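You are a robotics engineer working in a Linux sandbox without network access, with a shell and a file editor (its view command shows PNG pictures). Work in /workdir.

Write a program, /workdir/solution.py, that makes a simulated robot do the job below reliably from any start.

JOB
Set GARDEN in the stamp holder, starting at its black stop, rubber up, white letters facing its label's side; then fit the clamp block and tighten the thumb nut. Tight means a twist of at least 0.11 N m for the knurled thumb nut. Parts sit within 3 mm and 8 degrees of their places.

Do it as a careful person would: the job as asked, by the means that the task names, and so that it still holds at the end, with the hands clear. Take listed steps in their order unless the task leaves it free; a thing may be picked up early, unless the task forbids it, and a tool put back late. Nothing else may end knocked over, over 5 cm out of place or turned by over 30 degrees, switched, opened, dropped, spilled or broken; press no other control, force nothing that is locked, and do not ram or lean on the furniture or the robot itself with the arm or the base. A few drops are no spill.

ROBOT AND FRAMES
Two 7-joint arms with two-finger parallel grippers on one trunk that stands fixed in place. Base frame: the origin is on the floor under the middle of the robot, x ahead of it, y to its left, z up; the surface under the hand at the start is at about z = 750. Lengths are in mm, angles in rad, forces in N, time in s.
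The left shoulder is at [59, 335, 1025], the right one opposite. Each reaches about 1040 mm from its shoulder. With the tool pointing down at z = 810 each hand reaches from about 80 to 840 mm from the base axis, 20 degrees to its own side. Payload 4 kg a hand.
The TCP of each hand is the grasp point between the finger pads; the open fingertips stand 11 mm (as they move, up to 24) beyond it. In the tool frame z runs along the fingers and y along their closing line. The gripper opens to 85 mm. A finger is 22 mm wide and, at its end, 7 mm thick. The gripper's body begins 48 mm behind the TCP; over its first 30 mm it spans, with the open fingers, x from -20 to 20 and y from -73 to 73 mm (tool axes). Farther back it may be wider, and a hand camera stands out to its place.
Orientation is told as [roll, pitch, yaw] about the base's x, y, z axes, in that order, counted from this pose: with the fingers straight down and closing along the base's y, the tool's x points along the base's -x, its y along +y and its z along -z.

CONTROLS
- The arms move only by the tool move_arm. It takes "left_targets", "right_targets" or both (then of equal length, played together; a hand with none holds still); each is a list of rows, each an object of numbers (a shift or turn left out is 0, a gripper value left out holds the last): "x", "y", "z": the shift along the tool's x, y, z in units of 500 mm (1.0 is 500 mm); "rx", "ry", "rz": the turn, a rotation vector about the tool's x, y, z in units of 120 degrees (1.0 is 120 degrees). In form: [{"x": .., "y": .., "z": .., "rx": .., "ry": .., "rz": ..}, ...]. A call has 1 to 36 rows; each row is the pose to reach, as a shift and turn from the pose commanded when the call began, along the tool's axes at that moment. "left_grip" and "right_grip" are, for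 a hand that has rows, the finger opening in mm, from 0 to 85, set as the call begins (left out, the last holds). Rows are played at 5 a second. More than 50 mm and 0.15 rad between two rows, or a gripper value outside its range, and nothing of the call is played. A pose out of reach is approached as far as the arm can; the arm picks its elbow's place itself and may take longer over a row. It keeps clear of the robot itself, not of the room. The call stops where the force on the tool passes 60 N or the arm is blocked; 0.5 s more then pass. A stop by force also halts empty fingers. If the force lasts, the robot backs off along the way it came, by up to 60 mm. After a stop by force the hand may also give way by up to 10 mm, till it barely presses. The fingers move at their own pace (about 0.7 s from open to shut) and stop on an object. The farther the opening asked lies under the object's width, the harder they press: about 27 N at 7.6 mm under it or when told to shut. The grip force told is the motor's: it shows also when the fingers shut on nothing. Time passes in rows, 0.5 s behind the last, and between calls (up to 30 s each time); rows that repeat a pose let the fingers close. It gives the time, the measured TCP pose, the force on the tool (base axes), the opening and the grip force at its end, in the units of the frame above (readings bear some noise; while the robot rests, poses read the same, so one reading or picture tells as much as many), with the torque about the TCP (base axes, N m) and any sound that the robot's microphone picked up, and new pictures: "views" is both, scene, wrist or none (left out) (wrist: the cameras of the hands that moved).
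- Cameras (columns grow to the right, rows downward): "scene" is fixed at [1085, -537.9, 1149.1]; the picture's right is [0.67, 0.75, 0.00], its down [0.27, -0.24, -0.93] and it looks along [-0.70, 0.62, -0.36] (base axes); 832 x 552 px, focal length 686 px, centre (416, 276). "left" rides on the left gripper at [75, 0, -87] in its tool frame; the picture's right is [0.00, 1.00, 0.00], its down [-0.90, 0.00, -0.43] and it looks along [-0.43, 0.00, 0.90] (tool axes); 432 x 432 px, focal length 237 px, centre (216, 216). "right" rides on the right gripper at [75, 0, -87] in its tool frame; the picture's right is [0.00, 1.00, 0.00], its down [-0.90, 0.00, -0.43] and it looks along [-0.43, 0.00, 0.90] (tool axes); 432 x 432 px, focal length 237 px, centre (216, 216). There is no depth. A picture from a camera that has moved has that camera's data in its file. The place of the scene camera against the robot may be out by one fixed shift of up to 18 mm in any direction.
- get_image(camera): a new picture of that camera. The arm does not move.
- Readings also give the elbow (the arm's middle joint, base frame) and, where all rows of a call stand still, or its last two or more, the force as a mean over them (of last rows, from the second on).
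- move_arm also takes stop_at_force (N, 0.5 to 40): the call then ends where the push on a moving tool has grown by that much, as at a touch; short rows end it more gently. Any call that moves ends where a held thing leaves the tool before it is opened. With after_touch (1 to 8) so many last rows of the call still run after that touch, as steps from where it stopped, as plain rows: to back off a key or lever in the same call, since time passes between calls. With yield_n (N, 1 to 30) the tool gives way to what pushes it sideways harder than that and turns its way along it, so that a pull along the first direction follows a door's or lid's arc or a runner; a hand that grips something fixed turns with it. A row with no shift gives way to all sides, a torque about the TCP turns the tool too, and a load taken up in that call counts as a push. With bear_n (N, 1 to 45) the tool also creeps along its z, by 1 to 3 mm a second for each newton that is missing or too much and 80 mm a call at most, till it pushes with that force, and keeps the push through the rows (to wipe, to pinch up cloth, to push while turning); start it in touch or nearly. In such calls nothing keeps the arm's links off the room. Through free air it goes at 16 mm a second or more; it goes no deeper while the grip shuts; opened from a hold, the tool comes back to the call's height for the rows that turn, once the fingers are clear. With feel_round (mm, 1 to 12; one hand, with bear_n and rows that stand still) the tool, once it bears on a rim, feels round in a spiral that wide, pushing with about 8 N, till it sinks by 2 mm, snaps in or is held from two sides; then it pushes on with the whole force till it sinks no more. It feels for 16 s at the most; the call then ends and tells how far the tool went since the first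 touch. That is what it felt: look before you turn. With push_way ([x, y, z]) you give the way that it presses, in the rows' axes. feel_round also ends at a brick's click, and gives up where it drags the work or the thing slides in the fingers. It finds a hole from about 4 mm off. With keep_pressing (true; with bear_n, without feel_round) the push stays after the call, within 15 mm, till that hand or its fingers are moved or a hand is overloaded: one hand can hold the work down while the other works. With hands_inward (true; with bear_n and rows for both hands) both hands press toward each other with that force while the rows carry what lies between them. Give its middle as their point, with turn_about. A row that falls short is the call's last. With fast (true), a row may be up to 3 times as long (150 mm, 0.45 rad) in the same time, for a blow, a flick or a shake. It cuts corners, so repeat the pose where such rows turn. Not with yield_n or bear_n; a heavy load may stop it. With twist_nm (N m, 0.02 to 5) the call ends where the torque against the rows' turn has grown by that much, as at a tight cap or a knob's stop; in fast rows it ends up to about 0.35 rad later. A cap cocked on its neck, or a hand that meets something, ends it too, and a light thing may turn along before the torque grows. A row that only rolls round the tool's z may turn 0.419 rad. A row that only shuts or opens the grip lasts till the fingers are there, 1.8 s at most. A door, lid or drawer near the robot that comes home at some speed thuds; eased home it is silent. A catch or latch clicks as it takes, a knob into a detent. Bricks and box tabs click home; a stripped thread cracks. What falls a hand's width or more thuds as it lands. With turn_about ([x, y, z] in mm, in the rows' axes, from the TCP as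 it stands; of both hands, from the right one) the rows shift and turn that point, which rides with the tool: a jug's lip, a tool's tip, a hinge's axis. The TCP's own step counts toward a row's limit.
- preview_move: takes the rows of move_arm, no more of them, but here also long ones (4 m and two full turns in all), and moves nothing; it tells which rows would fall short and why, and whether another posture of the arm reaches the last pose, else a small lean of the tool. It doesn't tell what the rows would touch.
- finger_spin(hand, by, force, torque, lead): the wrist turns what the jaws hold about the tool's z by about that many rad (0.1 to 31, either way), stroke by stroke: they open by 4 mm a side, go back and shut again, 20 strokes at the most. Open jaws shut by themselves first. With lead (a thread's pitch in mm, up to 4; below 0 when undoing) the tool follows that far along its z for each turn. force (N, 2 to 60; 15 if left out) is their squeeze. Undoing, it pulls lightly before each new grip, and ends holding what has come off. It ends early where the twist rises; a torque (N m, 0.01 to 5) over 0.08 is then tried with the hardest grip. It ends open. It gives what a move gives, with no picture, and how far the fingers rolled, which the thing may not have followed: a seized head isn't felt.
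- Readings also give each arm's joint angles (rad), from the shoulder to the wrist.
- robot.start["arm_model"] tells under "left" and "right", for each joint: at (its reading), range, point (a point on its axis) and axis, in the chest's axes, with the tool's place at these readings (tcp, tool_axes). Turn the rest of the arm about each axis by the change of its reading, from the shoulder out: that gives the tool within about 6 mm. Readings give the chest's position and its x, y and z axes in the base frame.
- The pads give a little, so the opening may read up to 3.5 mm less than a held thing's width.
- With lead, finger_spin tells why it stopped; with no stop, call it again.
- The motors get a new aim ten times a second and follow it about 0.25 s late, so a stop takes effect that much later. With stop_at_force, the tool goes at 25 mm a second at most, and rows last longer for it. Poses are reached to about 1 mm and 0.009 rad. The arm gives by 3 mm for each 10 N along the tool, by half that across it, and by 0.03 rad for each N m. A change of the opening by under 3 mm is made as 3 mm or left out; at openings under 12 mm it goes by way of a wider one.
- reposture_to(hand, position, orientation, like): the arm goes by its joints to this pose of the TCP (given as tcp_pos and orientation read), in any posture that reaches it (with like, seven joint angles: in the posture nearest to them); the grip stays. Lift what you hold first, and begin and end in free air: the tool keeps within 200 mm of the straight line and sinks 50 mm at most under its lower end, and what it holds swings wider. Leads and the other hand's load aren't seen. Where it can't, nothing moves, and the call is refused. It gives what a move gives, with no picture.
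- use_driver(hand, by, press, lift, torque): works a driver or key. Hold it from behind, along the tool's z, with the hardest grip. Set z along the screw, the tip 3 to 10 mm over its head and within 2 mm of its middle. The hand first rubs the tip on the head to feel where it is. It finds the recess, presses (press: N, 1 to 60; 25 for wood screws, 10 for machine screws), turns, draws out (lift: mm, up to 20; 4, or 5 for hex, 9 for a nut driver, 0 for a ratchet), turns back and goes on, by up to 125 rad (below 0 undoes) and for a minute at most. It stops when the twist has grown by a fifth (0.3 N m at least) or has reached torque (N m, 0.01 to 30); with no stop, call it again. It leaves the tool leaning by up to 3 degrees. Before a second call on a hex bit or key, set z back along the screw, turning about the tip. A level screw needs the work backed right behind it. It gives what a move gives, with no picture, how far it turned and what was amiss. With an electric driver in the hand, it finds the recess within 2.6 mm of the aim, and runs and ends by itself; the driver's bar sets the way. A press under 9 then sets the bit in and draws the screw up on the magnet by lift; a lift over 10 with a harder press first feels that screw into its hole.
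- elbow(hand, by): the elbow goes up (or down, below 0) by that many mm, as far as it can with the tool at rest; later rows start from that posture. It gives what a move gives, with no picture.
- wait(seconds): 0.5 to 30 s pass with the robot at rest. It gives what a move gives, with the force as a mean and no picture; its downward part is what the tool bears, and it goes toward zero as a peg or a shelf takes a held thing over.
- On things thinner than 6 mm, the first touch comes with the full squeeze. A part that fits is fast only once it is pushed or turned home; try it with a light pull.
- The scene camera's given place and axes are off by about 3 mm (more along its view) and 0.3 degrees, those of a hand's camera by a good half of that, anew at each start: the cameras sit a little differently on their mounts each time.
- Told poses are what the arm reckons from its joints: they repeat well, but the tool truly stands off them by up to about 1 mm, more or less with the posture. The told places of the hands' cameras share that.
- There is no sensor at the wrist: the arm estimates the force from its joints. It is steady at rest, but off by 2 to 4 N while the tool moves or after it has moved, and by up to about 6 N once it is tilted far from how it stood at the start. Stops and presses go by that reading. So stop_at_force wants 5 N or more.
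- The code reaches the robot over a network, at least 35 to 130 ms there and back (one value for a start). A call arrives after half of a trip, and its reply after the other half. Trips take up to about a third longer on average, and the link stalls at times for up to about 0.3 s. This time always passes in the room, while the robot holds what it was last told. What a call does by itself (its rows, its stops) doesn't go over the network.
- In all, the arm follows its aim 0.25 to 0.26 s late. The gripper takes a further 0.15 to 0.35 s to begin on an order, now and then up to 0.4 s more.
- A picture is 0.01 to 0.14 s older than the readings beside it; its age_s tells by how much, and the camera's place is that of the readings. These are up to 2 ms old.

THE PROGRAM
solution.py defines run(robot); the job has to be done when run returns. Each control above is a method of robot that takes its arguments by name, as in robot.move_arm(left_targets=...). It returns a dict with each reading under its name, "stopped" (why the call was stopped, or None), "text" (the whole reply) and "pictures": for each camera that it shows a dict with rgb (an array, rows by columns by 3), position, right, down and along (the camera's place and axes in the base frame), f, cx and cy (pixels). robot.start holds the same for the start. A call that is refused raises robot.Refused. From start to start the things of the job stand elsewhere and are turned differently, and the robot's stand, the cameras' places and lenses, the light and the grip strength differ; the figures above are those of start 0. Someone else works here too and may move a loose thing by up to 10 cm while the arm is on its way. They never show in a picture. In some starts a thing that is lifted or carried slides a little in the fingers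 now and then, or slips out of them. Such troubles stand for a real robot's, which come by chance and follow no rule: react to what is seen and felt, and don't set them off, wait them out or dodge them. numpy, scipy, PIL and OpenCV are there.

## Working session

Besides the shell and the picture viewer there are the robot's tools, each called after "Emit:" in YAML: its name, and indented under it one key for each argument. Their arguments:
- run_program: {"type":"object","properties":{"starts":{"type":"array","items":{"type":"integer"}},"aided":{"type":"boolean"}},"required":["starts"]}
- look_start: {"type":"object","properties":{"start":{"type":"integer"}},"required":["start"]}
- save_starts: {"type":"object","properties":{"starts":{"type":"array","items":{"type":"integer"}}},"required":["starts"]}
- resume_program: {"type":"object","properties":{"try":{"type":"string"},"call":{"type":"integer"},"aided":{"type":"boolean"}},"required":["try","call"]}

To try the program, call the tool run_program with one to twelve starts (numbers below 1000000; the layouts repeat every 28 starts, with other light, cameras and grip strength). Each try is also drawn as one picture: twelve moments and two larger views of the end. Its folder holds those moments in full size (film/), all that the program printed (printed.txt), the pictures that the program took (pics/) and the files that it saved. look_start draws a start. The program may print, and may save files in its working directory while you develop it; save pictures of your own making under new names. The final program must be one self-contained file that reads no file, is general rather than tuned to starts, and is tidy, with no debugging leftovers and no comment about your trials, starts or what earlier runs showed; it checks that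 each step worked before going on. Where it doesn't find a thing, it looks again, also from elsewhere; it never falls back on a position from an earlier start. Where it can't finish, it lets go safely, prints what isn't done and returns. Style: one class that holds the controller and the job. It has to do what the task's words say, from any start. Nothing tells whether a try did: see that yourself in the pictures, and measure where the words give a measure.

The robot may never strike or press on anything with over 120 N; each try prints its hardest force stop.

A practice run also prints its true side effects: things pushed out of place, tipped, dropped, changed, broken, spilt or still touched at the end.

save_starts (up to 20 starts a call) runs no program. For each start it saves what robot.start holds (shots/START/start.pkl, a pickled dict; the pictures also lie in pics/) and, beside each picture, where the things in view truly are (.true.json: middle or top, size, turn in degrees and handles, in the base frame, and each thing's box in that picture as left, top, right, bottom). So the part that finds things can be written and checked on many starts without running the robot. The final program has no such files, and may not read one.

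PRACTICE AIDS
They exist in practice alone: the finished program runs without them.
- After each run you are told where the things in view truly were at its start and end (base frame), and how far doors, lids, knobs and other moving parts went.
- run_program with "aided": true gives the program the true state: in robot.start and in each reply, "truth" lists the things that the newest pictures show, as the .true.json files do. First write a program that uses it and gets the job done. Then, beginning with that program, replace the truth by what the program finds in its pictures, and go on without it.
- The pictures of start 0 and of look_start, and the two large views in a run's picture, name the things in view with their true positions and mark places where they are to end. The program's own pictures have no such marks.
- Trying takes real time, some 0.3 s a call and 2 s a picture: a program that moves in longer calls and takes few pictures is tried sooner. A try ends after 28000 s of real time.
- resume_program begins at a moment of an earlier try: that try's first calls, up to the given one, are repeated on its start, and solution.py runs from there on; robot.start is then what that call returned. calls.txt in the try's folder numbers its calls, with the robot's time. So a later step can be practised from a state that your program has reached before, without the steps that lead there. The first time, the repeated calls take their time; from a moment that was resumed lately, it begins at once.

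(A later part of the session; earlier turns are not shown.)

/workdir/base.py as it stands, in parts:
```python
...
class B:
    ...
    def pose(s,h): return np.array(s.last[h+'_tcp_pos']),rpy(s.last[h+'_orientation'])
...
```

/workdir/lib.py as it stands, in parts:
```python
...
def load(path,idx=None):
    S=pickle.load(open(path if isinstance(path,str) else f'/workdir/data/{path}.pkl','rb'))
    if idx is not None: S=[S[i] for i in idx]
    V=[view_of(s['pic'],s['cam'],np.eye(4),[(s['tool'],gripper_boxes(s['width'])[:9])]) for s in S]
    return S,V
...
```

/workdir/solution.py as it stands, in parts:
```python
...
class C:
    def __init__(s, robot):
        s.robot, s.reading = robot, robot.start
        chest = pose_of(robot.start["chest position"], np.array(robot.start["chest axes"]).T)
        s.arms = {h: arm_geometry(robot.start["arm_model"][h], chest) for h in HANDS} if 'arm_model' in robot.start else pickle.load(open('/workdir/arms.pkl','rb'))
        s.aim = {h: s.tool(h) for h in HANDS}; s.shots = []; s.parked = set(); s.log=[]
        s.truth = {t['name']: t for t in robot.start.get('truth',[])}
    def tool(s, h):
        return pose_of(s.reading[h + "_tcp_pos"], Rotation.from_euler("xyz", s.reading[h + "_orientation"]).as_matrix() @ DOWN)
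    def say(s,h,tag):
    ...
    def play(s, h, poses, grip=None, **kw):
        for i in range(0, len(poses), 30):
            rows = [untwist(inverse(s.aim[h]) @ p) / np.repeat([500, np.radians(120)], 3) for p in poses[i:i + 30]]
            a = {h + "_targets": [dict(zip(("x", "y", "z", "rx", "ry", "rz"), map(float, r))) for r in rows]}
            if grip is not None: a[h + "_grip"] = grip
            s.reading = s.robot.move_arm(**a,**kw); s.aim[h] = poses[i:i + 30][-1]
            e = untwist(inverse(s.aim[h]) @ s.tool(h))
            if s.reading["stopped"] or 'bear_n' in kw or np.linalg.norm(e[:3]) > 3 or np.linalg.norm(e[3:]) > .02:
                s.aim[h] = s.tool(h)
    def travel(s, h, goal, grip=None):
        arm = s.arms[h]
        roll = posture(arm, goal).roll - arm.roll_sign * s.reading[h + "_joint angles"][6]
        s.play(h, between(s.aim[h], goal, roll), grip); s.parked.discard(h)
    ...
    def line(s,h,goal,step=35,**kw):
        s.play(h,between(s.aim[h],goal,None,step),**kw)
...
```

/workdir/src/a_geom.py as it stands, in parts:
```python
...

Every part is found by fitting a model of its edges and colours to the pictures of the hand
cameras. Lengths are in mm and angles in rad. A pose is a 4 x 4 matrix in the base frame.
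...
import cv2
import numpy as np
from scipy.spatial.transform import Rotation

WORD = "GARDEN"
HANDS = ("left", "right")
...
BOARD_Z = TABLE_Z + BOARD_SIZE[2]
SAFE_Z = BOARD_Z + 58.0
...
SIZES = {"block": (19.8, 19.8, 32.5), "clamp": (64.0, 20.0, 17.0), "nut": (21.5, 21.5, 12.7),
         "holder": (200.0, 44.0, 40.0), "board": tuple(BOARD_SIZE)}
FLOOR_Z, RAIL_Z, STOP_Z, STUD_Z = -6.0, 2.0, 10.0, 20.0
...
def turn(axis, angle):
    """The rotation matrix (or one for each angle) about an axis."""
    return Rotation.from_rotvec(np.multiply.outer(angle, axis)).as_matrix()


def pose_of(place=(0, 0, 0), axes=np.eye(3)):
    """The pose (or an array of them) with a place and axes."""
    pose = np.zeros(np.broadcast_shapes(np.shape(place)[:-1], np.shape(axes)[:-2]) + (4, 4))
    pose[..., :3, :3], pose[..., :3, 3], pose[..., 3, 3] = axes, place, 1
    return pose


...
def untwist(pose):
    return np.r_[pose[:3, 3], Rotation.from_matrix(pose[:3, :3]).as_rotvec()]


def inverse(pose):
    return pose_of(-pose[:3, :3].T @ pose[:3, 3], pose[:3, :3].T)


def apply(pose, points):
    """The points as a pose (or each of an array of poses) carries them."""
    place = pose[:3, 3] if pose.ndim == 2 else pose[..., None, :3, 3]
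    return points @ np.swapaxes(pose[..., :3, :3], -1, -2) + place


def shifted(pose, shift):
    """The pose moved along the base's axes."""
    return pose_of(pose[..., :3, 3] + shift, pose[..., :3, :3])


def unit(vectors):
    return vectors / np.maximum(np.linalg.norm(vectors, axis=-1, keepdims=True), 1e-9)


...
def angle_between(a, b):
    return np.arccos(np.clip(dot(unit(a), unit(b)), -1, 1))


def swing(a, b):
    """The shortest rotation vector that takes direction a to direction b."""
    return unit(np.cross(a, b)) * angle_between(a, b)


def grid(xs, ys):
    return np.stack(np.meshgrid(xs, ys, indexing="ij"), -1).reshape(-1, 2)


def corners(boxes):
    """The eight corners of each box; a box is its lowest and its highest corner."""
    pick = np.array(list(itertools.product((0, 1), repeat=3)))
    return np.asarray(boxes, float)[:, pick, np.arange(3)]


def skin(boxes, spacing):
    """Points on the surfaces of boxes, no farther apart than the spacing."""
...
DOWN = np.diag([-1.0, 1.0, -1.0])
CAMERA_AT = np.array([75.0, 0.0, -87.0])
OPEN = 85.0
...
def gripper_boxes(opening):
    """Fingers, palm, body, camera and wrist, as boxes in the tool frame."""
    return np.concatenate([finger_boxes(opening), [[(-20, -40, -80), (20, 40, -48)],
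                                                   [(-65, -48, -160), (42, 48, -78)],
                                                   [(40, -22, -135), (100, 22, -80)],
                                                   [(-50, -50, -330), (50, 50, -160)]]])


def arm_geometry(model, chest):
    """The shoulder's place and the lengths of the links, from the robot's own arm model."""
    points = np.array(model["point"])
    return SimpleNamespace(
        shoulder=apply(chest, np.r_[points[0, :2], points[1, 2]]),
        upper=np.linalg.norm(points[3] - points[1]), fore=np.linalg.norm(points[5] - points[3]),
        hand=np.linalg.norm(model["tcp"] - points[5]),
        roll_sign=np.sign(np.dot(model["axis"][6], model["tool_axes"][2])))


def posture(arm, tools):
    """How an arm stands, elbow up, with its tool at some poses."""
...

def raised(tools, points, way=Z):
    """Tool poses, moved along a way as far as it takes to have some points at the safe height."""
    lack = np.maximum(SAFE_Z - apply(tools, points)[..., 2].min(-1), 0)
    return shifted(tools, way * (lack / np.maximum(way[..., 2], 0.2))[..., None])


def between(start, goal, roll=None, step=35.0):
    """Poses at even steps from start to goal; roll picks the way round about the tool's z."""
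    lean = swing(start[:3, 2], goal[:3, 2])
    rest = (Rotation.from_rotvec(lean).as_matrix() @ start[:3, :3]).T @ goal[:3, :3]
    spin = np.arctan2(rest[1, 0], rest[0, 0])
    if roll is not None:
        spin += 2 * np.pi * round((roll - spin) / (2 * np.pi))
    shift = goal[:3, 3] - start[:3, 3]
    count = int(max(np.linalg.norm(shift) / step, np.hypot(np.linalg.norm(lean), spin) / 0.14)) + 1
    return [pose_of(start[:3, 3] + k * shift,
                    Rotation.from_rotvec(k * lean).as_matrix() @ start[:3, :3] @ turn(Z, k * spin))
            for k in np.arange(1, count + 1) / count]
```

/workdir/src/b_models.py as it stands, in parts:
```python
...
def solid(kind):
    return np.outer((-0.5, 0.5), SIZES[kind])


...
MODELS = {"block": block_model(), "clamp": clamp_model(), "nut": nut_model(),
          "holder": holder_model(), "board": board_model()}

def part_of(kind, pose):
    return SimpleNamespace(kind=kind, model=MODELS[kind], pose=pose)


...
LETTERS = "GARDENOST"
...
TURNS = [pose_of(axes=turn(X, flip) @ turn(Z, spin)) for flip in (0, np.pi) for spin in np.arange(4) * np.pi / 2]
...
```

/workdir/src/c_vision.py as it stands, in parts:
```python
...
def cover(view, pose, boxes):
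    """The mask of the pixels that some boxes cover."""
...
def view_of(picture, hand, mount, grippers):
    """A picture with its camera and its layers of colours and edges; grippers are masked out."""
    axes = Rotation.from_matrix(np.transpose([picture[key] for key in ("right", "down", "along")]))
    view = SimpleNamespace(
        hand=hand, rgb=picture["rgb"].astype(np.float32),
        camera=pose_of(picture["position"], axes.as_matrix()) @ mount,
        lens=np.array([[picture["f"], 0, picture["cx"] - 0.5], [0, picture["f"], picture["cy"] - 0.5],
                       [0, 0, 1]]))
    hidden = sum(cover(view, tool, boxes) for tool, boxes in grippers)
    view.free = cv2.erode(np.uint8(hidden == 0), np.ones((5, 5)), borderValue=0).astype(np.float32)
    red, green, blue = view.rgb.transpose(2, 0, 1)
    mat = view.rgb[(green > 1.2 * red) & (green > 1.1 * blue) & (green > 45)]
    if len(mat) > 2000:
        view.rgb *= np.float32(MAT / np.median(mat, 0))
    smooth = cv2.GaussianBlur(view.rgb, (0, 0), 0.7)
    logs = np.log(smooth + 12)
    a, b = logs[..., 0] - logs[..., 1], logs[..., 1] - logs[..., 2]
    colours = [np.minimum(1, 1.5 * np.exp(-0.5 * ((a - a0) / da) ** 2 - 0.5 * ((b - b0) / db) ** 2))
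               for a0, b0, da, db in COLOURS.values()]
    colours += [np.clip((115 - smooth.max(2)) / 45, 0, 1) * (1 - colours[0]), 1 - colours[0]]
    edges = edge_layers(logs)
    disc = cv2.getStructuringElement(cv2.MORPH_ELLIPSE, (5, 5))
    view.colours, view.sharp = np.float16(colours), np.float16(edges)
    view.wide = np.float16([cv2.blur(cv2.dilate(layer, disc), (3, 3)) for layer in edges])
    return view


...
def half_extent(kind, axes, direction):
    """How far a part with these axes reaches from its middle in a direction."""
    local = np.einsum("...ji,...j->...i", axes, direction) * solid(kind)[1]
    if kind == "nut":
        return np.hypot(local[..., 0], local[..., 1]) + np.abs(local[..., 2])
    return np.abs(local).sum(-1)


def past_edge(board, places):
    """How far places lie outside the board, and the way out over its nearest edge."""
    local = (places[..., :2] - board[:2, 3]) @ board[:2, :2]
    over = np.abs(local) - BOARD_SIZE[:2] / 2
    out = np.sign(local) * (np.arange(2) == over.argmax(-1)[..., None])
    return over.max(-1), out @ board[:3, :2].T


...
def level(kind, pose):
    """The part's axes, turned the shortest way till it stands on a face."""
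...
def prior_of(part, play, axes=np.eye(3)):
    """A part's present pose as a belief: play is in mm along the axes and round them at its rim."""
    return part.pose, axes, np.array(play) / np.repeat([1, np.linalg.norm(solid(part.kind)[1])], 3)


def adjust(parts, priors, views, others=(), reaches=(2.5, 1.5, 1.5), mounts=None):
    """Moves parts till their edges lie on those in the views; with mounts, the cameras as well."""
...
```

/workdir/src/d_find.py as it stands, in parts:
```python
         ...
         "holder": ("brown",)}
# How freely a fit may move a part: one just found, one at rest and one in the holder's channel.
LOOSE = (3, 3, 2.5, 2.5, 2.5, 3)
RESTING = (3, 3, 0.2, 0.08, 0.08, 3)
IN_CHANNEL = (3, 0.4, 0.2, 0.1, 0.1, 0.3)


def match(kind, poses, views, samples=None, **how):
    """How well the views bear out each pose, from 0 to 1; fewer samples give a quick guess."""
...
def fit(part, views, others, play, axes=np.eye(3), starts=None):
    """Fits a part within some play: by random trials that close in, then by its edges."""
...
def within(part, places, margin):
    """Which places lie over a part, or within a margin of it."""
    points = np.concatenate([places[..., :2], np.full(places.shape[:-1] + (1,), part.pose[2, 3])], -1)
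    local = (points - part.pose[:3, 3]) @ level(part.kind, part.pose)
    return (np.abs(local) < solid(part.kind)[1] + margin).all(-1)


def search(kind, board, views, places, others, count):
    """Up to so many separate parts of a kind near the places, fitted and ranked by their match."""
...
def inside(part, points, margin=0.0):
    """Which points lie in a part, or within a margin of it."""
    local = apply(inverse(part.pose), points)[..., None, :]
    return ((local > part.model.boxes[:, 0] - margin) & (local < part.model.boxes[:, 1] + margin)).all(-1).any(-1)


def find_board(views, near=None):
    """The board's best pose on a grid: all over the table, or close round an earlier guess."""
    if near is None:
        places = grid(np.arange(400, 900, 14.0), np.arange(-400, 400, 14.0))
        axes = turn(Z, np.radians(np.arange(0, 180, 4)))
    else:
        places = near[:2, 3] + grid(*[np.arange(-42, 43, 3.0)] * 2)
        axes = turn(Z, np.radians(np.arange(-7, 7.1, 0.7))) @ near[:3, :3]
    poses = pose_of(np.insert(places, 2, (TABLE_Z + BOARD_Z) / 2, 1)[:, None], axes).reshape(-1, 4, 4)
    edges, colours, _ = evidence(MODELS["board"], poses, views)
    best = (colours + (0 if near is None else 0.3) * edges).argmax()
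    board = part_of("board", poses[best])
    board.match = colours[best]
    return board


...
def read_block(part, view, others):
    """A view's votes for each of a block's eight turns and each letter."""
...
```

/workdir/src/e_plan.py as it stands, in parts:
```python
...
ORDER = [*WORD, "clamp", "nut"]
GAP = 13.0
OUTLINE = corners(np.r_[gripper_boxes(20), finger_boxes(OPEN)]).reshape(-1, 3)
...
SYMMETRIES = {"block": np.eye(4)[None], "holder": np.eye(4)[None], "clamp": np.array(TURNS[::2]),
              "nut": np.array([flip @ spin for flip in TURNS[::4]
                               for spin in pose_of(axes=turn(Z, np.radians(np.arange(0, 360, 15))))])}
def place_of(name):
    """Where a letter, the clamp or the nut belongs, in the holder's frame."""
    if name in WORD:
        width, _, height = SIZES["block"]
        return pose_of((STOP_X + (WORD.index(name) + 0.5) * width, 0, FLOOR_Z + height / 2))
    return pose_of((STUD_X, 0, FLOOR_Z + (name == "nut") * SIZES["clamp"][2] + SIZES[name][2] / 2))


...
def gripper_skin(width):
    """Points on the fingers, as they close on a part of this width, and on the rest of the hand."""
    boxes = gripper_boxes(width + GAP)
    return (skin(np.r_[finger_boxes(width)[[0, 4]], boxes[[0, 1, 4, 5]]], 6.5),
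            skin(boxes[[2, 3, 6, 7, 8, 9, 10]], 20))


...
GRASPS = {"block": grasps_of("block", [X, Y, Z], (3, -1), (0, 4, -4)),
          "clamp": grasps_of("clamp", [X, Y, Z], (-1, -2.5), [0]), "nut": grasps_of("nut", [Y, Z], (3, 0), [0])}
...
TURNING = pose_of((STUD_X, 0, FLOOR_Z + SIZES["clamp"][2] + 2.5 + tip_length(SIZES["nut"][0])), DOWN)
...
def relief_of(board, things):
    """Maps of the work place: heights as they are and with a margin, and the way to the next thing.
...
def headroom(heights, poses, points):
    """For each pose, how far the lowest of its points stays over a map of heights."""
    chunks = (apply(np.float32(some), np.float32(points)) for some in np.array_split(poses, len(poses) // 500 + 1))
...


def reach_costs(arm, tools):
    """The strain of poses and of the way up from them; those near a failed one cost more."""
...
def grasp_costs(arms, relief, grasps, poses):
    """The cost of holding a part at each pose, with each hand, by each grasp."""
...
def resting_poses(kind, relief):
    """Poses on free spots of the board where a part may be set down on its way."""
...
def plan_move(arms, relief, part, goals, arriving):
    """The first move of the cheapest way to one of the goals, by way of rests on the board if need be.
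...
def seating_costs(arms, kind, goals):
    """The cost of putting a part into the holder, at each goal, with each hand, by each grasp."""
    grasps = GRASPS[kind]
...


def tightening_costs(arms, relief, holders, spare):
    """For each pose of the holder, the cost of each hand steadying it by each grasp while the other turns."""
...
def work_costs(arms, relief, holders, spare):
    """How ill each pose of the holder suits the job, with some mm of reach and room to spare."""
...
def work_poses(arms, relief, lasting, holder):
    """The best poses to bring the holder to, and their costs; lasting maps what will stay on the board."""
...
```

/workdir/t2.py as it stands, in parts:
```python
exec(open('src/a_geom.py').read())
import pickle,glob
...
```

```bash
cd /workdir; python3 - <<'E'
s=open('src/a_geom.py').read()
s=s.replace("import numpy as np\n","import numpy as np\nfrom scipy.optimize import linear_sum_assignment\n")
s=s.replace('''hand=np.linalg.norm(model["tcp"] - points[5]),''','''hand=np.linalg.norm(model["tcp"] - points[5]), shunned=[],''')
s=s.replace('''def raised(tools, points, way=Z):
    """Tool poses, moved along a way as far as it takes to have some points at the safe height."""
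    lack = np.maximum(SAFE_Z - apply(tools, points)[..., 2].min(-1), 0)''','''def raised(tools, points, way=Z, height=SAFE_Z):
    """Tool poses, moved along a way as far as it takes to have some points at a height or over it."""
    lack = np.maximum(height - apply(tools, points)[..., 2].min(-1), 0)''')
s=s.replace('''    return [pose_of(start[:3, 3] + k * shift,
                    Rotation.from_rotvec(k * lean).as_matrix() @ start[:3, :3] @ turn(Z, k * spin))
            for k in np.arange(1, count + 1) / count]''','''    shares = np.arange(1, count + 1) / count
    return pose_of(start[:3, 3] + np.outer(shares, shift), turn(lean, shares) @ start[:3, :3] @ turn(Z, shares * spin))''')
open('src/a_geom.py','w').write(s)
s=open('src/b_models.py').read()
s=s.replace('''def part_of(kind, pose):
    return SimpleNamespace(kind=kind, model=MODELS[kind], pose=pose)''','''def part_of(kind, pose):
    return SimpleNamespace(kind=kind, name=kind, model=MODELS[kind], pose=pose, votes=0.0)''')
open('src/b_models.py','w').write(s)
s=open('src/d_find.py').read()
s=s.replace('''def find_board(''','''def credit(part, board):
    """How far to believe in a part that a search has turned up."""
    aloft = part.pose[2, 3] - half_extent(part.kind, part.pose[:3, :3], Z) > BOARD_Z + 3
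    astray = max(past_edge(board, part.pose[:3, 3])[0] - 40, 0)
    return part.match * part.shown / (part.shown + 25) * (0.8 if aloft else 1) - astray / 800


def overlap(one, other):
    """Whether the core of either part lies in the other."""
    return any(inside(a, apply(b.pose, 0.5 * corners(b.model.boxes[:1])[0] + 0.5 * b.model.boxes[0].mean(0))).any()
               for a, b in ((one, other), (other, one)))


def find_board(''')
s+='''

def name_blocks(blocks):
    """Gives each block the letter and the turn that the votes speak for, and notes how sure that is."""
    votes = np.array([block.votes.max(0) for block in blocks])
    rows, letters = linear_sum_assignment(-votes)
    for row, letter in zip(rows, letters):
        block, rival = blocks[row], votes.copy()
        rival[row, letter] = -1e3
        turns = np.argsort(-block.votes[:, letter])
        block.name = LETTERS[letter]
        block.sure_letter = votes[rows, letters].sum() - rival[linear_sum_assignment(-rival)].sum()
        block.sure_turn = block.votes[turns[0], letter] - block.votes[turns[1], letter]
        block.pose = block.pose @ TURNS[turns[0]]
        block.votes = block.votes[[np.abs(TURNS[turns[0]] @ spin - TURNS).sum((1, 2)).argmin() for spin in TURNS]]
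'''
open('src/d_find.py','w').write(s)
s=open('src/e_plan.py').read()
s+='''

def viewpoints(point, heading, distance):
    """Tool poses from which the hand's camera looks at a point, and how far each is from the one asked."""
    swerves, leans = grid(np.radians(np.arange(-180, 180, 15)), (0, 0.2, 0.4, 0.6)).T
    sight = CAMERA_AT + distance * unit(Z - 0.2 * X)
    for hand, side in zip(HANDS, (1, -1)):
        out = unit((point - (0, 330 * side, 0)) * (1, 1, 0))
        axes = turn(np.cross(out, Z), leans) @ turn(Z, heading + swerves) @ DOWN
        costs = np.abs(swerves) + 2 * leans + max(0, -side * point[1]) / 150
        yield hand, raised(pose_of(point - axes @ sight, axes), OUTLINE), costs
'''
open('src/e_plan.py','w').write(s)
E
cat > src/f_job.py <<'E'


# ---------------------------------------------------------------------------------------- the job

COUNTS = {"holder": 1, "block": len(LETTERS), "clamp": 1, "nut": 1}
# The least match by which a part counts as being where it should be.
PRESENT = 0.27
# Over its place, the height at which a part meets the holder and the one that it is let go at.
ENTRY = {"block": (RAIL_Z - FLOOR_Z, 0.3), "clamp": (STUD_Z - FLOOR_Z, 0.0), "nut": (9.0, 5.5)}
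# The shifts along and across the holder, and the turns, that are tried till a part goes in.
TRIALS = {"block": ((0, 0, 0), (0, 0.6, 0), (0, -0.6, 0), (3, 1.2, 0), (3, -1.2, 0)),
          "clamp": ((0, 0, 0), (0.6, 0, 0.012), (-0.6, 0, -0.012), (0, 0.6, 0), (0, -0.6, 0)), "nut": ((0, 0, 0),)}
TIGHT = 0.2


class Trouble(Exception):
    """A step did not go as planned."""


class StampSetter:
    """Drives the robot, keeps track of the parts and does the job."""

    def __init__(self, robot):
        self.robot, self.reading = robot, robot.start
        chest = pose_of(robot.start["chest position"], np.transpose(robot.start["chest axes"]))
        self.arms = {hand: arm_geometry(robot.start["arm_model"][hand], chest) for hand in HANDS}
        self.mounts = {hand: np.eye(4) for hand in HANDS}
        self.board, self.held = None, None
        self.parts, self.doubted, self.parked = [], [], set()
        self.surveys, self.fumbles, self.tight = 0, 0, False

    # The arms.

    def tool(self, hand):
        axes = Rotation.from_euler("xyz", self.reading[hand + "_orientation"]).as_matrix()
        return pose_of(self.reading[hand + "_tcp_pos"], axes @ DOWN)

    def width(self, hand):
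        return self.reading[hand + "_width"]

    def outline(self, hand):
        """The corners of a gripper and of what it holds, in the tool frame."""
        if not self.held or self.held.hand != hand:
            return OUTLINE
        return np.r_[OUTLINE, apply(self.held.pose, corners([solid(self.held.part.kind)])[0])]

    def play(self, hand, poses, grip=None, **options):
        """Moves a tool through poses; returns whether it got to the last one without a stop."""
        if grip is not None:
            options[hand + "_grip"] = float(grip)
        for some in np.array_split(poses, len(poses) // 21 + 1):
            back = inverse(self.tool(hand))
            rows = [untwist(back @ pose) / np.repeat([500, np.radians(120)], 3) for pose in some]
            options[hand + "_targets"] = [dict(zip(("x", "y", "z", "rx", "ry", "rz"), row.tolist())) for row in rows]
            self.reading = self.robot.move_arm(**options)
            error = untwist(inverse(some[-1]) @ self.tool(hand))
            if self.reading["stopped"] or np.linalg.norm(error[:3]) > 5 or np.linalg.norm(error[3:]) > 0.04:
                return False
        return True

    def grip(self, hand, opening):
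        self.play(hand, self.tool(hand)[None], opening)

    def feel(self, hand, *goals, force=7):
        """Moves slowly through the goals till something is touched; returns how far the last is off."""
        starts = (self.tool(hand), *goals)
        self.play(hand, np.concatenate([between(a, b, step=5) for a, b in zip(starts, goals)]), stop_at_force=force)
        return np.linalg.norm(self.tool(hand)[:3, 3] - goals[-1][:3, 3])

    def rise(self, hand, way=Z, height=SAFE_Z):
        tool = self.tool(hand)
        goal = raised(tool, self.outline(hand), way, height)
        if goal[2, 3] > tool[2, 3] + 2:
            self.play(hand, between(tool, goal, step=14))

    def travel(self, hand, goal, grip=None, height=SAFE_Z):
        """Brings a tool over a pose, or to it if that is high enough, by a way above all parts."""
        arm, outline = self.arms[hand], self.outline(hand)
        self.parked.discard(hand)
        self.rise(hand, Z, height)
        for _ in range(3):
            roll = posture(arm, goal).roll - arm.roll_sign * self.reading[hand + "_joint angles"][6]
            there = self.play(hand, raised(between(self.tool(hand), goal, roll), outline, Z, height), grip)
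            self.check_hold()
            if there:
                return
        arm.shunned.append(goal)
        raise Trouble(f"the {hand} hand does not get where it should")

    def park(self, hand):
        if hand not in self.parked:
            side = 1 if hand == "left" else -1
            self.travel(hand, pose_of((360, side * 540, 1000), turn(Z, side * 2.4) @ DOWN))
            self.parked.add(hand)

    def make_way(self, hand):
        self.park(HANDS[hand == "left"])

    # Looking.

    def picture(self, hand):
        self.play(hand, self.tool(hand)[None], views="wrist")
        grippers = [(self.tool(other), gripper_boxes(self.width(other))[:9 if other == hand else None])
                    for other in HANDS]
        return view_of(self.reading["pictures"][hand], hand, self.mounts[hand], grippers)

    def look(self, point, towards, distance=200):
        """A view of a point from above, with the camera facing a given way as nearly as it can."""
        choices = [(cost + 0.4 * (hand in self.parked), hand, tool)
                   for hand, tools, costs in viewpoints(point, np.arctan2(towards[1], towards[0]), distance)
                   for tool, cost in zip(tools, costs + reach_costs(self.arms[hand], tools))]
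        _, hand, tool = min(choices, key=lambda choice: choice[0])
        self.make_way(hand)
        self.travel(hand, tool, OPEN)
        return self.picture(hand)

    def survey(self):
        """Finds all parts; each further round of pictures is taken from other places."""
        if self.board is None:
            start = [view_of(picture, name, np.eye(4), []) for name, picture in self.robot.start["pictures"].items()]
            self.board = find_board(start)
        views = []
        for _ in range(3):
            board, across = self.board.pose, (80, 130, 40)[self.surveys % 3]
            places = grid(np.linspace(-290, 290, 5) if across == 80 else np.linspace(-350, 350, 6), (-across, across))
            points = apply(board, np.insert(places, 2, 16, 1))
            for k in np.argsort(-points[:, 1]):
                inward = -np.sign(places[k, 1]) * board[:3, 1]
                views.append(self.look(points[k], turn(Z, 0.7 * (self.surveys % 3) * (-1) ** k) @ inward))
            self.surveys += 1
            self.locate(views)
            if len(self.parts) == sum(COUNTS.values()):
                return
        if any(self.named(name) is None for name in ["holder", *ORDER]):
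            raise Trouble("not all parts are to be seen")

    def locate(self, views):
        """Brings the list of parts up to date: those known compete with what a search turns up."""
        if not self.parts:
            self.board = find_board(views, self.board.pose)
            adjust([self.board], [prior_of(self.board, RESTING)], views, (), (8, 6, 4, 3, 2, 1.5), self.mounts)
        board, known, holder, riders = self.board.pose, self.parts, self.named("holder"), self.contents()
        places = apply(board, np.insert(grid(np.arange(-420, 420, 3.5), np.arange(-240, 240, 3.5)), 2, 0, 1))[:, :2]
        seats, self.parts = [inverse(holder.pose) @ rider.pose for rider in riders], []
        for kind, count in COUNTS.items():
            former = [part for part in known if part.kind == kind]
            for part in former:
                fit(part, views, known, *self.play_of(part))
            ranked = sorted(search(kind, board, views, places, self.parts, count + 4) + former,
                            key=lambda part: -self.belief(part, former))
            for part in ranked:
                full = sum(other.kind == kind for other in self.parts) == count
                if not full and self.belief(part, ()) > 0.2 and not any(overlap(part, other) for other in self.parts):
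                    self.parts.append(part)
            if kind == "holder" and self.parts:
                for rider, seat in zip(riders, seats):
                    rider.pose = self.parts[0].pose @ seat
            if kind == "block" and not known:
                things = [self.board, *self.parts]
                adjust(things, [prior_of(thing, RESTING) for thing in things], views, (), (4, 3, 2, 1.5), self.mounts)
        for part in self.parts:
            part.votes = part.votes * 0.5
        self.read(self.parts, views)

    def belief(self, part, former):
        doubts = sum(kind == part.kind and np.linalg.norm(place - part.pose[:3, 3]) < 10 for kind, place in self.doubted)
        return credit(part, self.board.pose) + 0.06 * among(part, former) - 0.08 * doubts

    def read(self, parts, views):
        """Reads the letters on those of the parts that are blocks, and names all blocks anew."""
        for part in parts:
            if part.kind == "block":
                part.votes = part.votes + sum(read_block(part, view, self.parts) for view in views)
        blocks = [part for part in self.parts if part.kind == "block"]
        if blocks:
            name_blocks(blocks)

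    def play_of(self, part):
        """How freely a part may be fitted where it is, and the axes of that play."""
        if not among(part, self.contents()) or not self.is_placed(part):
            return RESTING, np.eye(3)
        return (ON_STUD if part.kind == "nut" else IN_CHANNEL), self.named("holder").pose[:3, :3]

    def refit(self, part, *views):
        """Fits a part anew near where it should be; returns whether it is there."""
        before, riders = part.pose, self.contents() if part.kind == "holder" else []
        fit(part, views, self.parts, *self.play_of(part))
        if part.kind == "nut":
            part.pose[:3, :3] = turn(swing(before[:3, 2], part.pose[:3, 2]), 1) @ before[:3, :3]
        if part.match < PRESENT:
            part.pose = before
        for rider in riders:
            rider.pose = part.pose @ inverse(before) @ rider.pose
        return part.match >= PRESENT

    def confirm(self, part, *views):
        if not self.refit(part, *views):
            self.doubted.append((part.kind, part.pose[:3, 3]))
            raise Trouble(f"the {part.name} is not where it was")

    def inspect(self, block):
        """Takes a closer look at a block from two opposite sides."""
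        heading = turn(Z, 0.8 * block.looks) @ block.pose[:3, 1 if block.pose[2, 2] ** 2 > 0.5 else 2]
        block.looks += 1
        views = [self.look(block.pose[:3, 3] + 25 * unit(way), way, 160) for way in (heading, -heading)]
        self.confirm(block, *views)
        self.read([block], views)

    # What is where.

    def named(self, name):
        return next((part for part in self.parts if part.name == name), None)

    def contents(self):
        """The parts that lie in or on the holder."""
        holder = self.named("holder")
        return [part for part in self.parts if holder and part is not holder
                and not (self.held and part is self.held.part) and within(holder, part.pose[:3, 3], 0)]

    def is_placed(self, part):
        if part.name not in ORDER:
            return False
        error = inverse(self.named("holder").pose @ place_of(part.name)) @ part.pose
        square = np.abs(error[:3, :3] - SYMMETRIES[part.kind][:, :3, :3]).max((1, 2)).min() < 0.14
        lift = 9 if part.kind == "nut" else 2.5
        return square and np.abs(error[:2, 3]).max() < 2.2 and -2.5 < error[2, 3] < lift

    def relief(self, *left_out):
        return relief_of(self.board.pose, [part for part in self.parts if not among(part, left_out)])

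    # Handling the parts.

    def check_hold(self):
        """Makes sure that the fingers still have what they took."""
        if self.held and not -4 < self.width(self.held.hand) - self.held.width < 2.5:
            raise Trouble(f"the {self.held.part.name} is not in the fingers")

    def carry_along(self):
        """Moves the held part, with what lies in it, to where the hand has it now."""
        held = self.held
        motion = self.tool(held.hand) @ held.pose @ inverse(held.part.pose)
        for part in (held.part, *held.riders):
            part.pose = motion @ part.pose

    def take(self, part, move):
        """Looks at a part from just above, then closes the fingers on it."""
        hand, grasp = move.hand, inverse(part.pose) @ move.start @ move.grasp
        back = -(part.pose @ grasp)[:3, 2]
        self.make_way(hand) if not self.held else None
        self.travel(hand, raised(part.pose @ grasp, OUTLINE, back), move.width + GAP)
        view = self.picture(hand)
        if among(part, self.contents()):
            self.confirm(self.named("holder"), view)
        self.confirm(part, view)
        tool = part.pose @ grasp
        if self.feel(hand, raised(tool, OUTLINE, back), tool, force=8) > 2.5:
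            self.arms[hand].shunned.append(tool)
            raise Trouble(f"the fingers met something on the way to the {part.name}")
        slack = (inverse(self.tool(hand)) @ tool)[:3, 3] * (1, 0, 1)
        self.grip(hand, 0)
        self.held = SimpleNamespace(hand=hand, part=part, width=move.width, pose=shifted(inverse(move.grasp), slack),
                                    origin=move.start, riders=self.contents() if part.kind == "holder" else [])
        part.pose = part.pose @ grasp @ inverse(move.grasp)
        self.check_hold()

    def release(self):
        """Opens the fingers and draws them back along their own line."""
        hand, width = self.held.hand, self.held.width
        self.carry_along()
        self.held = None
        self.grip(hand, width + GAP)
        self.rise(hand, -self.tool(hand)[:3, 2])

    def set_down(self, goal, height=SAFE_Z):
        """Carries the held part to a pose on the board and lets it go there."""
        held = self.held
        tool = goal @ inverse(held.pose)
        self.travel(held.hand, tool, height=height)
        if self.feel(held.hand, raised(tool, self.outline(held.hand), Z, height), shifted(tool, 0.2 * Z)) > 7:
            self.arms[held.hand].shunned.append(tool)
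            raise Trouble(f"something is in the way of the {held.part.name}")
        self.check_hold()
        self.release()
        held.part.pose = pose_of((*held.part.pose[:2, 3], goal[2, 3]), level(held.part.kind, held.part.pose))

    def set_aside(self):
        """Sets the held part down on the nearest free spot."""
        held = self.held
        if held.part.kind == "holder":
            return self.set_down(held.origin)
        relief, grasp = self.relief(held.part), inverse(held.pose)
        rests = resting_poses(held.part.kind, relief)
        only = SimpleNamespace(poses=grasp[None], widths=np.array([held.width]))
        costs = grasp_costs(self.arms, relief, only, rests)[:, HANDS.index(held.hand), 0]
        way = inverse(self.tool(held.hand)) @ rests @ grasp
        costs += np.linalg.norm(way[:, :3, 3], axis=1) / 150 + (3 - np.trace(way[:, :3, :3], axis1=1, axis2=2)) / 8
        self.set_down(rests[costs.argmin()] if np.isfinite(costs).any() else held.origin)

    def sight_in(self):
        """Measures the holder and the held part in one picture."""
        held, view = self.held, self.picture(self.held.hand)
        tool, part = self.tool(held.hand), held.part
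        self.check_hold()
        self.carry_along()
        self.confirm(self.named("holder"), view)
        fit(part, [view], self.parts, IN_FINGERS, tool[:3, :3])
        seen = inverse(tool) @ part.pose
        slip = np.linalg.norm((seen - held.pose)[:3, 3]), angle_between(seen[:3, 2], held.pose[:3, 2])
        held.seen = seen
        held.pose = pose_of(seen[:3, 3], held.pose[:3, :3])
        if part.match < PRESENT or slip[0] > 2.5 or slip[1] > 0.07:
            raise Trouble(f"the {part.name} has shifted in the fingers")

    def insert(self, spin):
        """Lowers the held part into its place in the holder; a block is then slid towards the stop."""
        held, holder = self.held, self.named("holder")
        hand, kind = held.hand, held.part.kind
        meeting, rest = ENTRY[kind]

        def tool_at(x, y, angle, z):
            shift = pose_of((x + 6 * (kind == "block"), y, z), turn(Z, angle))
            return holder.pose @ place_of(held.part.name) @ shift @ spin @ inverse(held.pose)

        self.travel(hand, tool_at(0, 0, 0, rest))
        self.sight_in()
        hover = tool_at(0, 0, 0, meeting + 2.5)
        if self.feel(hand, raised(hover, self.outline(hand)), hover) > 2.5:
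            raise Trouble("something lies on the holder")
        for trial in TRIALS[kind]:
            self.sight_in()
            if self.feel(hand, tool_at(*trial, meeting + 2.5), tool_at(*trial, rest)) < 4:
                break
            self.play(hand, between(self.tool(hand), tool_at(*trial, meeting + 5), step=14))
            self.feel(hand, tool_at(*trial, meeting + 2.5))
        else:
            raise Trouble(f"the {held.part.name} does not go in")
        if kind == "block":
            self.feel(hand, shifted(self.tool(hand), -7.2 * holder.pose[:3, 0]))
        self.check_hold()
        if kind == "nut":
            self.spin(hand, 7, 0.05)
        self.release()
        held.part.pose = holder.pose @ place_of(held.part.name) @ pose_of(rest * Z) @ spin
        view = self.picture(hand)
        self.confirm(holder, view)
        self.confirm(held.part, view)

    def spin(self, hand, angle, torque):
        self.reading = self.robot.finger_spin(hand=hand, by=angle, force=15, torque=torque, lead=1.0)
        return self.reading["stopped"]

    # The steps of the job.

    def fetch(self, part):
        """Makes the next move that brings a part towards its place."""
        spins = SYMMETRIES[part.kind][SYMMETRIES[part.kind][:, 2, 2] > 0]
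        place = self.named("holder").pose @ place_of(part.name)
        move = plan_move(self.arms, self.relief(part), part, place @ spins,
                         seating_costs(self.arms, part.kind, place @ spins))
        if move is None:
            raise Trouble(f"there is no way to take hold of the {part.name}")
        self.take(part, move)
        if move.last:
            self.insert(inverse(place) @ move.end)
        else:
            self.set_down(move.end)

    def clear_away(self, part):
        """Moves a part from where it is in the way to a free spot on the board."""
        relief = self.relief(part)
        rests = resting_poses(part.kind, self.relief())
        costs = grasp_costs(self.arms, relief, GRASPS[part.kind], rests)
        costs += (np.linalg.norm(rests[:, :3, 3] - part.pose[:3, 3], axis=1) / 300 + 1 - rests[:, 2, 2])[:, None, None]
        move = plan_move(self.arms, relief, part, rests, costs)
        if move is None:
            raise Trouble(f"there is no way to move the {part.name} aside")
        self.take(part, move)
        self.set_down(move.end)

    def bring_holder(self):
        """Moves the holder to where both hands can work on it, if it is not there; returns whether it did."""
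        holder = self.named("holder")
        relief = self.relief(holder, *self.contents())
        lasting = self.relief(holder, *map(self.named, ORDER))
        here = holder.pose[None]
        if np.isfinite(work_costs(self.arms, relief, here, 22) + tightening_costs(self.arms, lasting, here, 22).min()):
            return False
        goals, costs = work_poses(self.arms, relief, lasting, holder)
        move = plan_move(self.arms, relief, holder, goals,
                         grasp_costs(self.arms, relief, GRASPS["holder"], goals) + costs[:, None, None])
        if move is None:
            raise Trouble("there is no way to bring the holder within reach")
        self.take(holder, move)
        low = max(BOARD_Z, holder.pose[2, 3] - STUD_Z) + 9
        way = raised(between(self.tool(move.hand), move.end @ move.grasp, step=8), self.outline(move.hand), Z, low)
        points = np.r_[(*gripper_skin(move.width), apply(self.held.pose, skin([solid("holder")], 12)))]
        self.set_down(move.end, low if headroom(relief.wide, way, points).min() > 2 else SAFE_Z)
        self.confirm(holder, self.picture(move.hand))
        return True

    def tighten(self):
        """One hand keeps the holder still while the other runs the nut down and tightens it."""
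        holder, nut = self.named("holder"), self.named("nut")
        costs = tightening_costs(self.arms, self.relief(holder, *self.contents()), holder.pose[None], 16)[0]
        k, grasp = np.unravel_index(costs.argmin(), costs.shape)
        helper, turner = HANDS[k], HANDS[1 - k]
        self.take(holder, SimpleNamespace(hand=helper, start=holder.pose, grasp=STEADYING.poses[grasp],
                                          width=STEADYING.widths[grasp]))
        self.held = None
        tools = holder.pose @ TURNING @ SYMMETRIES["nut"][:24]
        seat = inverse(holder.pose) @ tools[np.abs(posture(self.arms[turner], tools).roll).argmin()]
        self.travel(turner, holder.pose @ seat, SIZES["nut"][0] + GAP)
        view = self.picture(turner)
        self.confirm(holder, view)
        self.confirm(nut, view)
        tool = shifted(holder.pose @ seat, 1.5 * Z)
        if self.feel(turner, raised(tool, OUTLINE), tool) > 2.5:
            raise Trouble("the fingers do not get round the nut")
        for _ in range(8):
            if self.spin(turner, 10, TIGHT):
                self.tight = True
                break
            now = self.tool(turner)
            self.feel(turner, pose_of(tool[:3, 3], turn(swing(now[:3, 2], -Z), 1) @ now[:3, :3]))
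        self.rise(turner)
        view = self.picture(turner)
        self.refit(holder, view)
        self.refit(nut, view)
        self.park(turner)
        self.grip(helper, SIZES["holder"][1] + GAP)
        self.rise(helper, -self.tool(helper)[:3, 2])

    def step(self):
        """Does the next thing that the job needs."""
        parts = [self.named(name) for name in ORDER]
        done = list(itertools.takewhile(self.is_placed, parts))
        if self.bring_holder():
            return
        if self.is_placed(parts[-1]):
            return self.tighten()
        part = parts[len(done)]
        strays = [other for other in self.contents() if not among(other, [*done, part])]
        if strays:
            back = inverse(self.named("holder").pose)
            return self.clear_away(max(strays, key=lambda stray: (back @ stray.pose)[[0, 2], 3] @ (1, 4)))
        if part.kind == "block" and part.looks < 2 and min(part.sure_letter, part.sure_turn) < 1:
            return self.inspect(part)
        self.fetch(part)

    def recover(self):
        """Frees both hands, setting down what one of them holds."""
        for _ in range(3):
            try:
                if self.held:
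                    self.check_hold()
                    self.set_aside()
            except Trouble:
                if self.width(self.held.hand) < 5:
                    break
        self.held = None
        for hand in HANDS:
            self.grip(hand, min(self.width(hand) + GAP, OPEN))
            self.rise(hand, -self.tool(hand)[:3, 2])

    def work(self):
        lost = True
        for _ in range(70):
            try:
                if lost:
                    self.survey()
                    lost = False
                self.step()
            except (Trouble, self.robot.Refused) as trouble:
                print(f"Looking again: {trouble}.")
                self.recover()
                lost, self.fumbles = True, self.fumbles + 1
            if self.tight or self.fumbles > 3:
                break
        for hand in HANDS:
            self.park(hand)


def run(robot):
    StampSetter(robot).work()
E
python3 - <<'E'
s=open('/workdir/src/b_models.py').read()
s=s.replace("pose=pose, votes=0.0)","pose=pose, votes=0.0, looks=0)\n\n\ndef among(part, parts):\n    return any(part is other for other in parts)")
open('/workdir/src/b_models.py','w').write(s)
s=open('/workdir/src/d_find.py').read()
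s=s.replace('''# How freely a fit may move a part: one just found, one at rest and one in the holder's channel.''','''# How freely a fit may move a part, by where it is: in mm along some axes and round them at its rim.''')
s=s.replace('''IN_CHANNEL = (3, 0.4, 0.2, 0.1, 0.1, 0.3)
''','''IN_CHANNEL = (3, 0.4, 0.2, 0.1, 0.1, 0.3)
ON_STUD = (0.4, 0.4, 3, 0.1, 0.1, 0.1)
IN_FINGERS = (2, 0.4, 0.5, 0.1, 1, 0.1)
''')
open('/workdir/src/d_find.py','w').write(s)
E
cat > dev.py <<'E'


# ---- development wrapper
import pickle, time, traceback, os
np.set_printoptions(precision=2, suppress=True, linewidth=200)
_KIND={'letter':'block','clamp':'clamp','knurled':'nut','stamp':'holder'}
class Dev(StampSetter):
    def __init__(s, robot):
        if 'arm_model' not in robot.start or not robot.start.get('pictures') or 'scene' not in robot.start['pictures']:
            st=pickle.load(open('/workdir/shots/%d/start.pkl'%RESUME_START,'rb'))
            robot.start['arm_model']=st['arm_model'];robot.start['pictures']=st['pictures']
        s.f=open('log.txt','w');s.shots=[];s.truth={};s.events=[]
        super().__init__(robot)
    def log(s,*a):
        print('%6.1f'%s.reading['t'],*a,file=s.f,flush=True)
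    def ev(s,t): s.events.append(t)
    def err(s,p):
        t=s.truth.get(p.name)
        return '' if t is None else 'TRUTH d=%s yaw %.1f/%s tilt %s'%((p.pose[:3,3]-t['centre']).round(1),np.degrees(np.arctan2(p.pose[1,0],p.pose[0,0])),t['yaw'],t['tilt'])
    def play(s,hand,poses,grip=None,**o):
        r=super().play(hand,poses,grip,**o);R=s.reading
        e=untwist(inverse(poses[-1])@s.tool(hand))
        snd=[l for l in R['text'].split('\n') if 'sound' in l or 'hear' in l]
        if not r or 'stop_at_force' in o or grip==0 or snd:
            s.log('   play',hand[0],len(poses),'ok' if r else 'SHORT','err',e[:3].round(1),e[3:].round(3).tolist(),'F',R[hand+'_wrist_force'],'w',R[hand+'_width'],(R['stopped'] or '')[:110],'' if r or R['stopped'] else R[hand+'_joint angles'],*snd)
        return r
    def picture(s,hand):
        v=super().picture(hand)
        for t in s.reading.get('truth',[]):
            n=t['name'].split();k=_KIND.get(n[0])
            if k: s.truth[n[1].upper() if k=='block' else k]=t
        s.shots.append(dict(cam=hand,pic=s.reading['pictures'][hand],tool=s.tool(hand),width=s.width(hand),mount=s.mounts[hand].copy(),t=s.reading['t'],truth=dict(s.truth),
            parts=[(p.kind,p.name,p.pose.copy()) for p in s.parts],board=s.board.pose,held=s.held and (s.held.part.name,s.held.pose.copy()),tools={h:(s.tool(h),s.width(h)) for h in HANDS}))
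        return v
    def locate(s,views):
        t=time.process_time();super().locate(views)
        s.log('locate %.0fs shots..%d'%(time.process_time()-t,len(s.shots)-1),[untwist(m).round(3).tolist() for m in s.mounts.values()])
        for p in s.parts: s.log('    ',p.name,p.pose[:3,3].round(1),'up',p.pose[2,:3].round(2),'m%.2f n%.0f c%.2f'%(p.match,p.shown,credit(p,s.board.pose)),'sure %.1f %.1f'%(p.sure_letter,p.sure_turn) if p.kind=='block' else '',s.err(p))
    def refit(s,p,*v):
        b=p.pose;r=super().refit(p,*v);d=untwist(inverse(b)@p.pose)
        s.log('  refit',p.name,'shot',len(s.shots)-1,'m%.2f n%.0f'%(p.match,p.shown),'moved',d[:3].round(1),'%.3f'%d[5],s.err(p));return r
    def sight_in(s):
        b=s.held.pose.copy()
        try: super().sight_in()
        finally:
            if s.held and hasattr(s.held,'seen'):
                p=s.held.part;s.log('  inhand',p.name,'m%.2f n%.0f'%(p.match,p.shown),'shift',(s.held.seen-b)[:3,3].round(2),'rot',untwist(s.held.seen@inverse(b))[3:].round(3).tolist(),'w',s.width(s.held.hand))
    def take(s,p,m):
        ln=lambda t:round(np.degrees(np.arccos(np.clip(-t[2,2],-1,1))))
        e=getattr(m,'end',m.start)
        s.log('TAKE',p.name,m.hand,'lean',ln(m.start@m.grasp),ln(e@m.grasp),'w',m.width,'to',e[:3,3].round(),'last',getattr(m,'last',''),'cost %.1f'%getattr(m,'cost',0));s.ev(p.name[:2]+m.hand[0]);super().take(p,m)
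    def inspect(s,b):
        s.log('INSPECT',b.name,'%.1f %.1f'%(b.sure_letter,b.sure_turn));s.ev('?'+b.name);super().inspect(b);s.log('   ->',b.name,'%.1f %.1f'%(b.sure_letter,b.sure_turn))
    def spin(s,hand,a,t):
        r=super().spin(hand,a,t)
        s.log('  spin',' | '.join(l[:200] for l in s.reading['text'].split('\n') if not l.startswith((HANDS[hand=='left'],'chest',hand+'_elb',hand+'_joint'))));return r
    def recover(s):
        import sys
        s.log('TROUBLE',sys.exc_info()[1]);s.ev('!');super().recover()
RESUME_START=0
def run(robot):
    d=Dev(robot)
    try: d.work()
    except Exception: print(traceback.format_exc()[-900:])
    finally:
        print(' '.join(d.events));pickle.dump(d.shots,open('shots.pkl','wb'))
E
cat > build.sh <<'E'
#!/bin/bash
cd /workdir; cat src/[a-f]_*.py > final.py; if [ "$1" = final ]; then cp final.py solution.py; else cat final.py dev.py $1 > solution.py; fi; python3 -c "import solution" && wc -l final.py
E
chmod +x build.sh; ./build.sh
```

```text
1540 final.py
```

Emit:
run_program:
  starts: [6]
  aided: true

```text
start 6: the program ran to its end; ended at 0 s after 0 calls; force stops 0; side effects: none; picture: runs/014_start6/film.png
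truly, at the start (base frame, mm): stamp holder middle [650.0, -87.0, 779.0], turned -90.0 degrees; letter g block middle [703.0, -97.0, 775.0], turned -57.0 degrees; letter a block middle [710.0, -155.0, 775.0], turned 160.0 degrees; letter r block middle [493.0, -295.0, 775.0], turned -106.0 degrees; letter d block middle [510.0, -191.0, 775.0], turned -13.0 degrees; letter e block middle [664.0, -225.0, 775.0], turned -114.0 degrees; letter n block middle [604.0, -37.0, 775.0], turned 100.0 degrees; clamp block middle [503.0, -131.0, 767.0], turned 44.0 degrees; knurled thumb nut middle [515.0, -391.0, 761.0], turned -2.0 degrees; letter s block middle [590.0, 145.0, 775.0], turned -86.0 degrees; letter o block middle [590.0, -260.0, 775.0], turned -86.0 degrees; green craft board middle [600.0, -90.0, 754.0], turned -90.0 degrees; letter t block middle [655.0, -330.0, 775.0], turned -83.0 degrees; pen cap middle [749.0, 240.0, 756.0], turned -88.0 degrees
truly, at the end (base frame, mm): stamp holder middle [650.0, -87.0, 779.0], turned -90.0 degrees; letter g block middle [703.0, -97.0, 775.0], turned -57.0 degrees; letter a block middle [710.0, -155.0, 775.0], turned 160.0 degrees; letter r block middle [493.0, -295.0, 775.0], turned -106.0 degrees; letter d block middle [510.0, -191.0, 775.0], turned -13.0 degrees; letter e block middle [664.0, -225.0, 775.0], turned -114.0 degrees; letter n block middle [604.0, -37.0, 775.0], turned 100.0 degrees; clamp block middle [503.0, -131.0, 767.0], turned 44.0 degrees; knurled thumb nut middle [515.0, -391.0, 761.0], turned -2.0 degrees; letter s block middle [590.0, 145.0, 775.0], turned -86.0 degrees; letter o block middle [590.0, -260.0, 775.0], turned -86.0 degrees; green craft board middle [600.0, -90.0, 754.0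], turned -90.0 degrees; letter t block middle [655.0, -330.0, 775.0], turned -83.0 degrees; pen cap middle [749.0, 240.0, 756.0], turned -88.0 degrees
Traceback (most recent call last):
  File "solution.py", line 1603, in run
    try: d.work()
         ~~~~~~^^
  File "solution.py", line 1526, in work
    self.survey()
    ~~~~~~~~~~~^^
  File "solution.py", line 1176, in survey
    start = [view_of(picture, name, np.eye(4), []) for name, picture in self.robot.start["pictures"].items()]
             ~~~~~~~^^^^^^^^^^^^^^^^^^^^^^^^^^^^^^
  File "solution.py", line 439, in view_of
    view.free = cv2.erode(np.uint8(hidden == 0), np.ones((5, 5)), borderValue=0).astype(np.float32)
                ~~~~~~~~~^^^^^^^^^^^^^^^^^^^^^^^^^^^^^^^^^^^^^^^^^^^^^^^^^^^^^^^
cv2.error: OpenCV(4.12.0) :-1: error: (-5:Bad argument) in function 'erode'
> Overload resolution failed:
>  - src is not a numpy array, neither a scalar
>  - Expected Ptr<cv::UMat> for argument 'src'
```

```bash
cd /workdir; wc -l src/*; python3 - <<'E'
s=open('/workdir/src/c_vision.py').read()
s=s.replace("hidden = sum(cover(view, tool, boxes) for tool, boxes in grippers)","hidden = sum((cover(view, tool, boxes) for tool, boxes in grippers), np.zeros(view.rgb.shape[:2]))")
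open('/workdir/src/c_vision.py','w').write(s)
E
sed -n 1,30p t7b.py | cut -c1-200
```

```text
  200 src/a_geom.py
  190 src/b_models.py
  232 src/c_vision.py
  192 src/d_find.py
  242 src/e_plan.py
  484 src/f_job.py
 1540 total
from lib import *
from scipy.optimize import linear_sum_assignment as lsa
for s in map(int,sys.argv[1:]):
    S,V=load(s,range(10));T=true_parts(S[9]['truth']);t=time.time()
    d=pickle.load(open(f'shots/{s}/start.pkl','rb'))
    G=[(pose_of(d[h+'_tcp_pos'],Rotation.from_euler('xyz',d[h+'_orientation']).as_matrix()@DOWN),gripper_boxes(85)[:9]) for h in HANDS]
    b=find_board([view_of(p,k,np.eye(4),G) for k,p in d['pictures'].items()]);t0=time.time()-t
    e0=(b.pose-T['board'].true)[:2,3];m0=b.match;M={h:np.eye(4) for h in HANDS}
    b=find_board(V,b.pose);adjust([b],V,mounts=M,reaches=(5,4,3,2,1.5))
    print('==',s,end='')
    pl=apply(b.pose,np.c_[grid(np.arange(-400,400,3.5),np.arange(-230,230,3.5)),np.zeros(229*132)])[:,:2];P=[]
    for k,n,keep in(('holder',3,1),('block',14,9),('clamp',4,1),('nut',4,1)):
        t=time.time();F=search(k,b.pose,V,pl,n);o=[];P+=F[:keep]
        for p in F:
            q=min(T.values(),key=lambda q:np.linalg.norm((q.true-p.pose)[:3,3])+1e3*(q.kind=='board'));e=np.linalg.norm((q.true-p.pose)[:3,3]);p.q=q
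            o.append(f"{q.name if e<25 else '-'}{'' if e<2.5 or e>=25 else '!%d'%e}:{p.match:.2f}")
        if k=='block': adjust(P+[b],V,mounts=M,reaches=(3,2,1.5))
    o=[];t=time.time()
    for p in P[1:10]:
        v=sum(read_block(p,w,P) for w in V);k,l=np.unravel_index(v.argmax(),v.shape);pose=p.pose@TURNS[k]
        ok=p.q.tilt or np.linalg.norm(untwist(inverse(p.q.true)@pose)[3:])<.1
        o.append(f"{LETTERS[l]}{'' if LETTERS[l]==p.q.name and ok else '!!WRONG'}{'_' if p.q.tilt else ''} {v.max():.1f}/{np.diff(np.sort(v.max(0)))[-1]:.2f}/{np.diff(np.sort(v[:,l]))[-1]:.2f}")
    print('',*sorted(o),f'{time.time()-t:.1f}s')
```

```bash
cd /workdir; python3 - <<'E'
s=open('/workdir/src/f_job.py').read()
old=s[s.index("    def picture(self, hand):"):s.index("    def look(self")]
s=s.replace(old,'''    def view(self, camera):
        """The view that a camera gave with the last reading."""
        grippers = [(self.tool(hand), gripper_boxes(self.width(hand))[:9 if hand == camera else None]) for hand in HANDS]
        return view_of(self.reading["pictures"][camera], camera, self.mounts.get(camera, np.eye(4)), grippers)

    def picture(self, hand):
        self.play(hand, self.tool(hand)[None], views="wrist")
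        return self.view(hand)

''')
s=s.replace('''        if self.board is None:
            start = [view_of(picture, name, np.eye(4), []) for name, picture in self.robot.start["pictures"].items()]
            self.board = find_board(start)
''','')
s=s.replace('''        self.board, self.held = None, None
''','''        self.board, self.held = find_board([self.view(camera) for camera in robot.start["pictures"]]), None
''')
open('/workdir/src/f_job.py','w').write(s)
E
./build.sh
```

```text
1540 final.py
```

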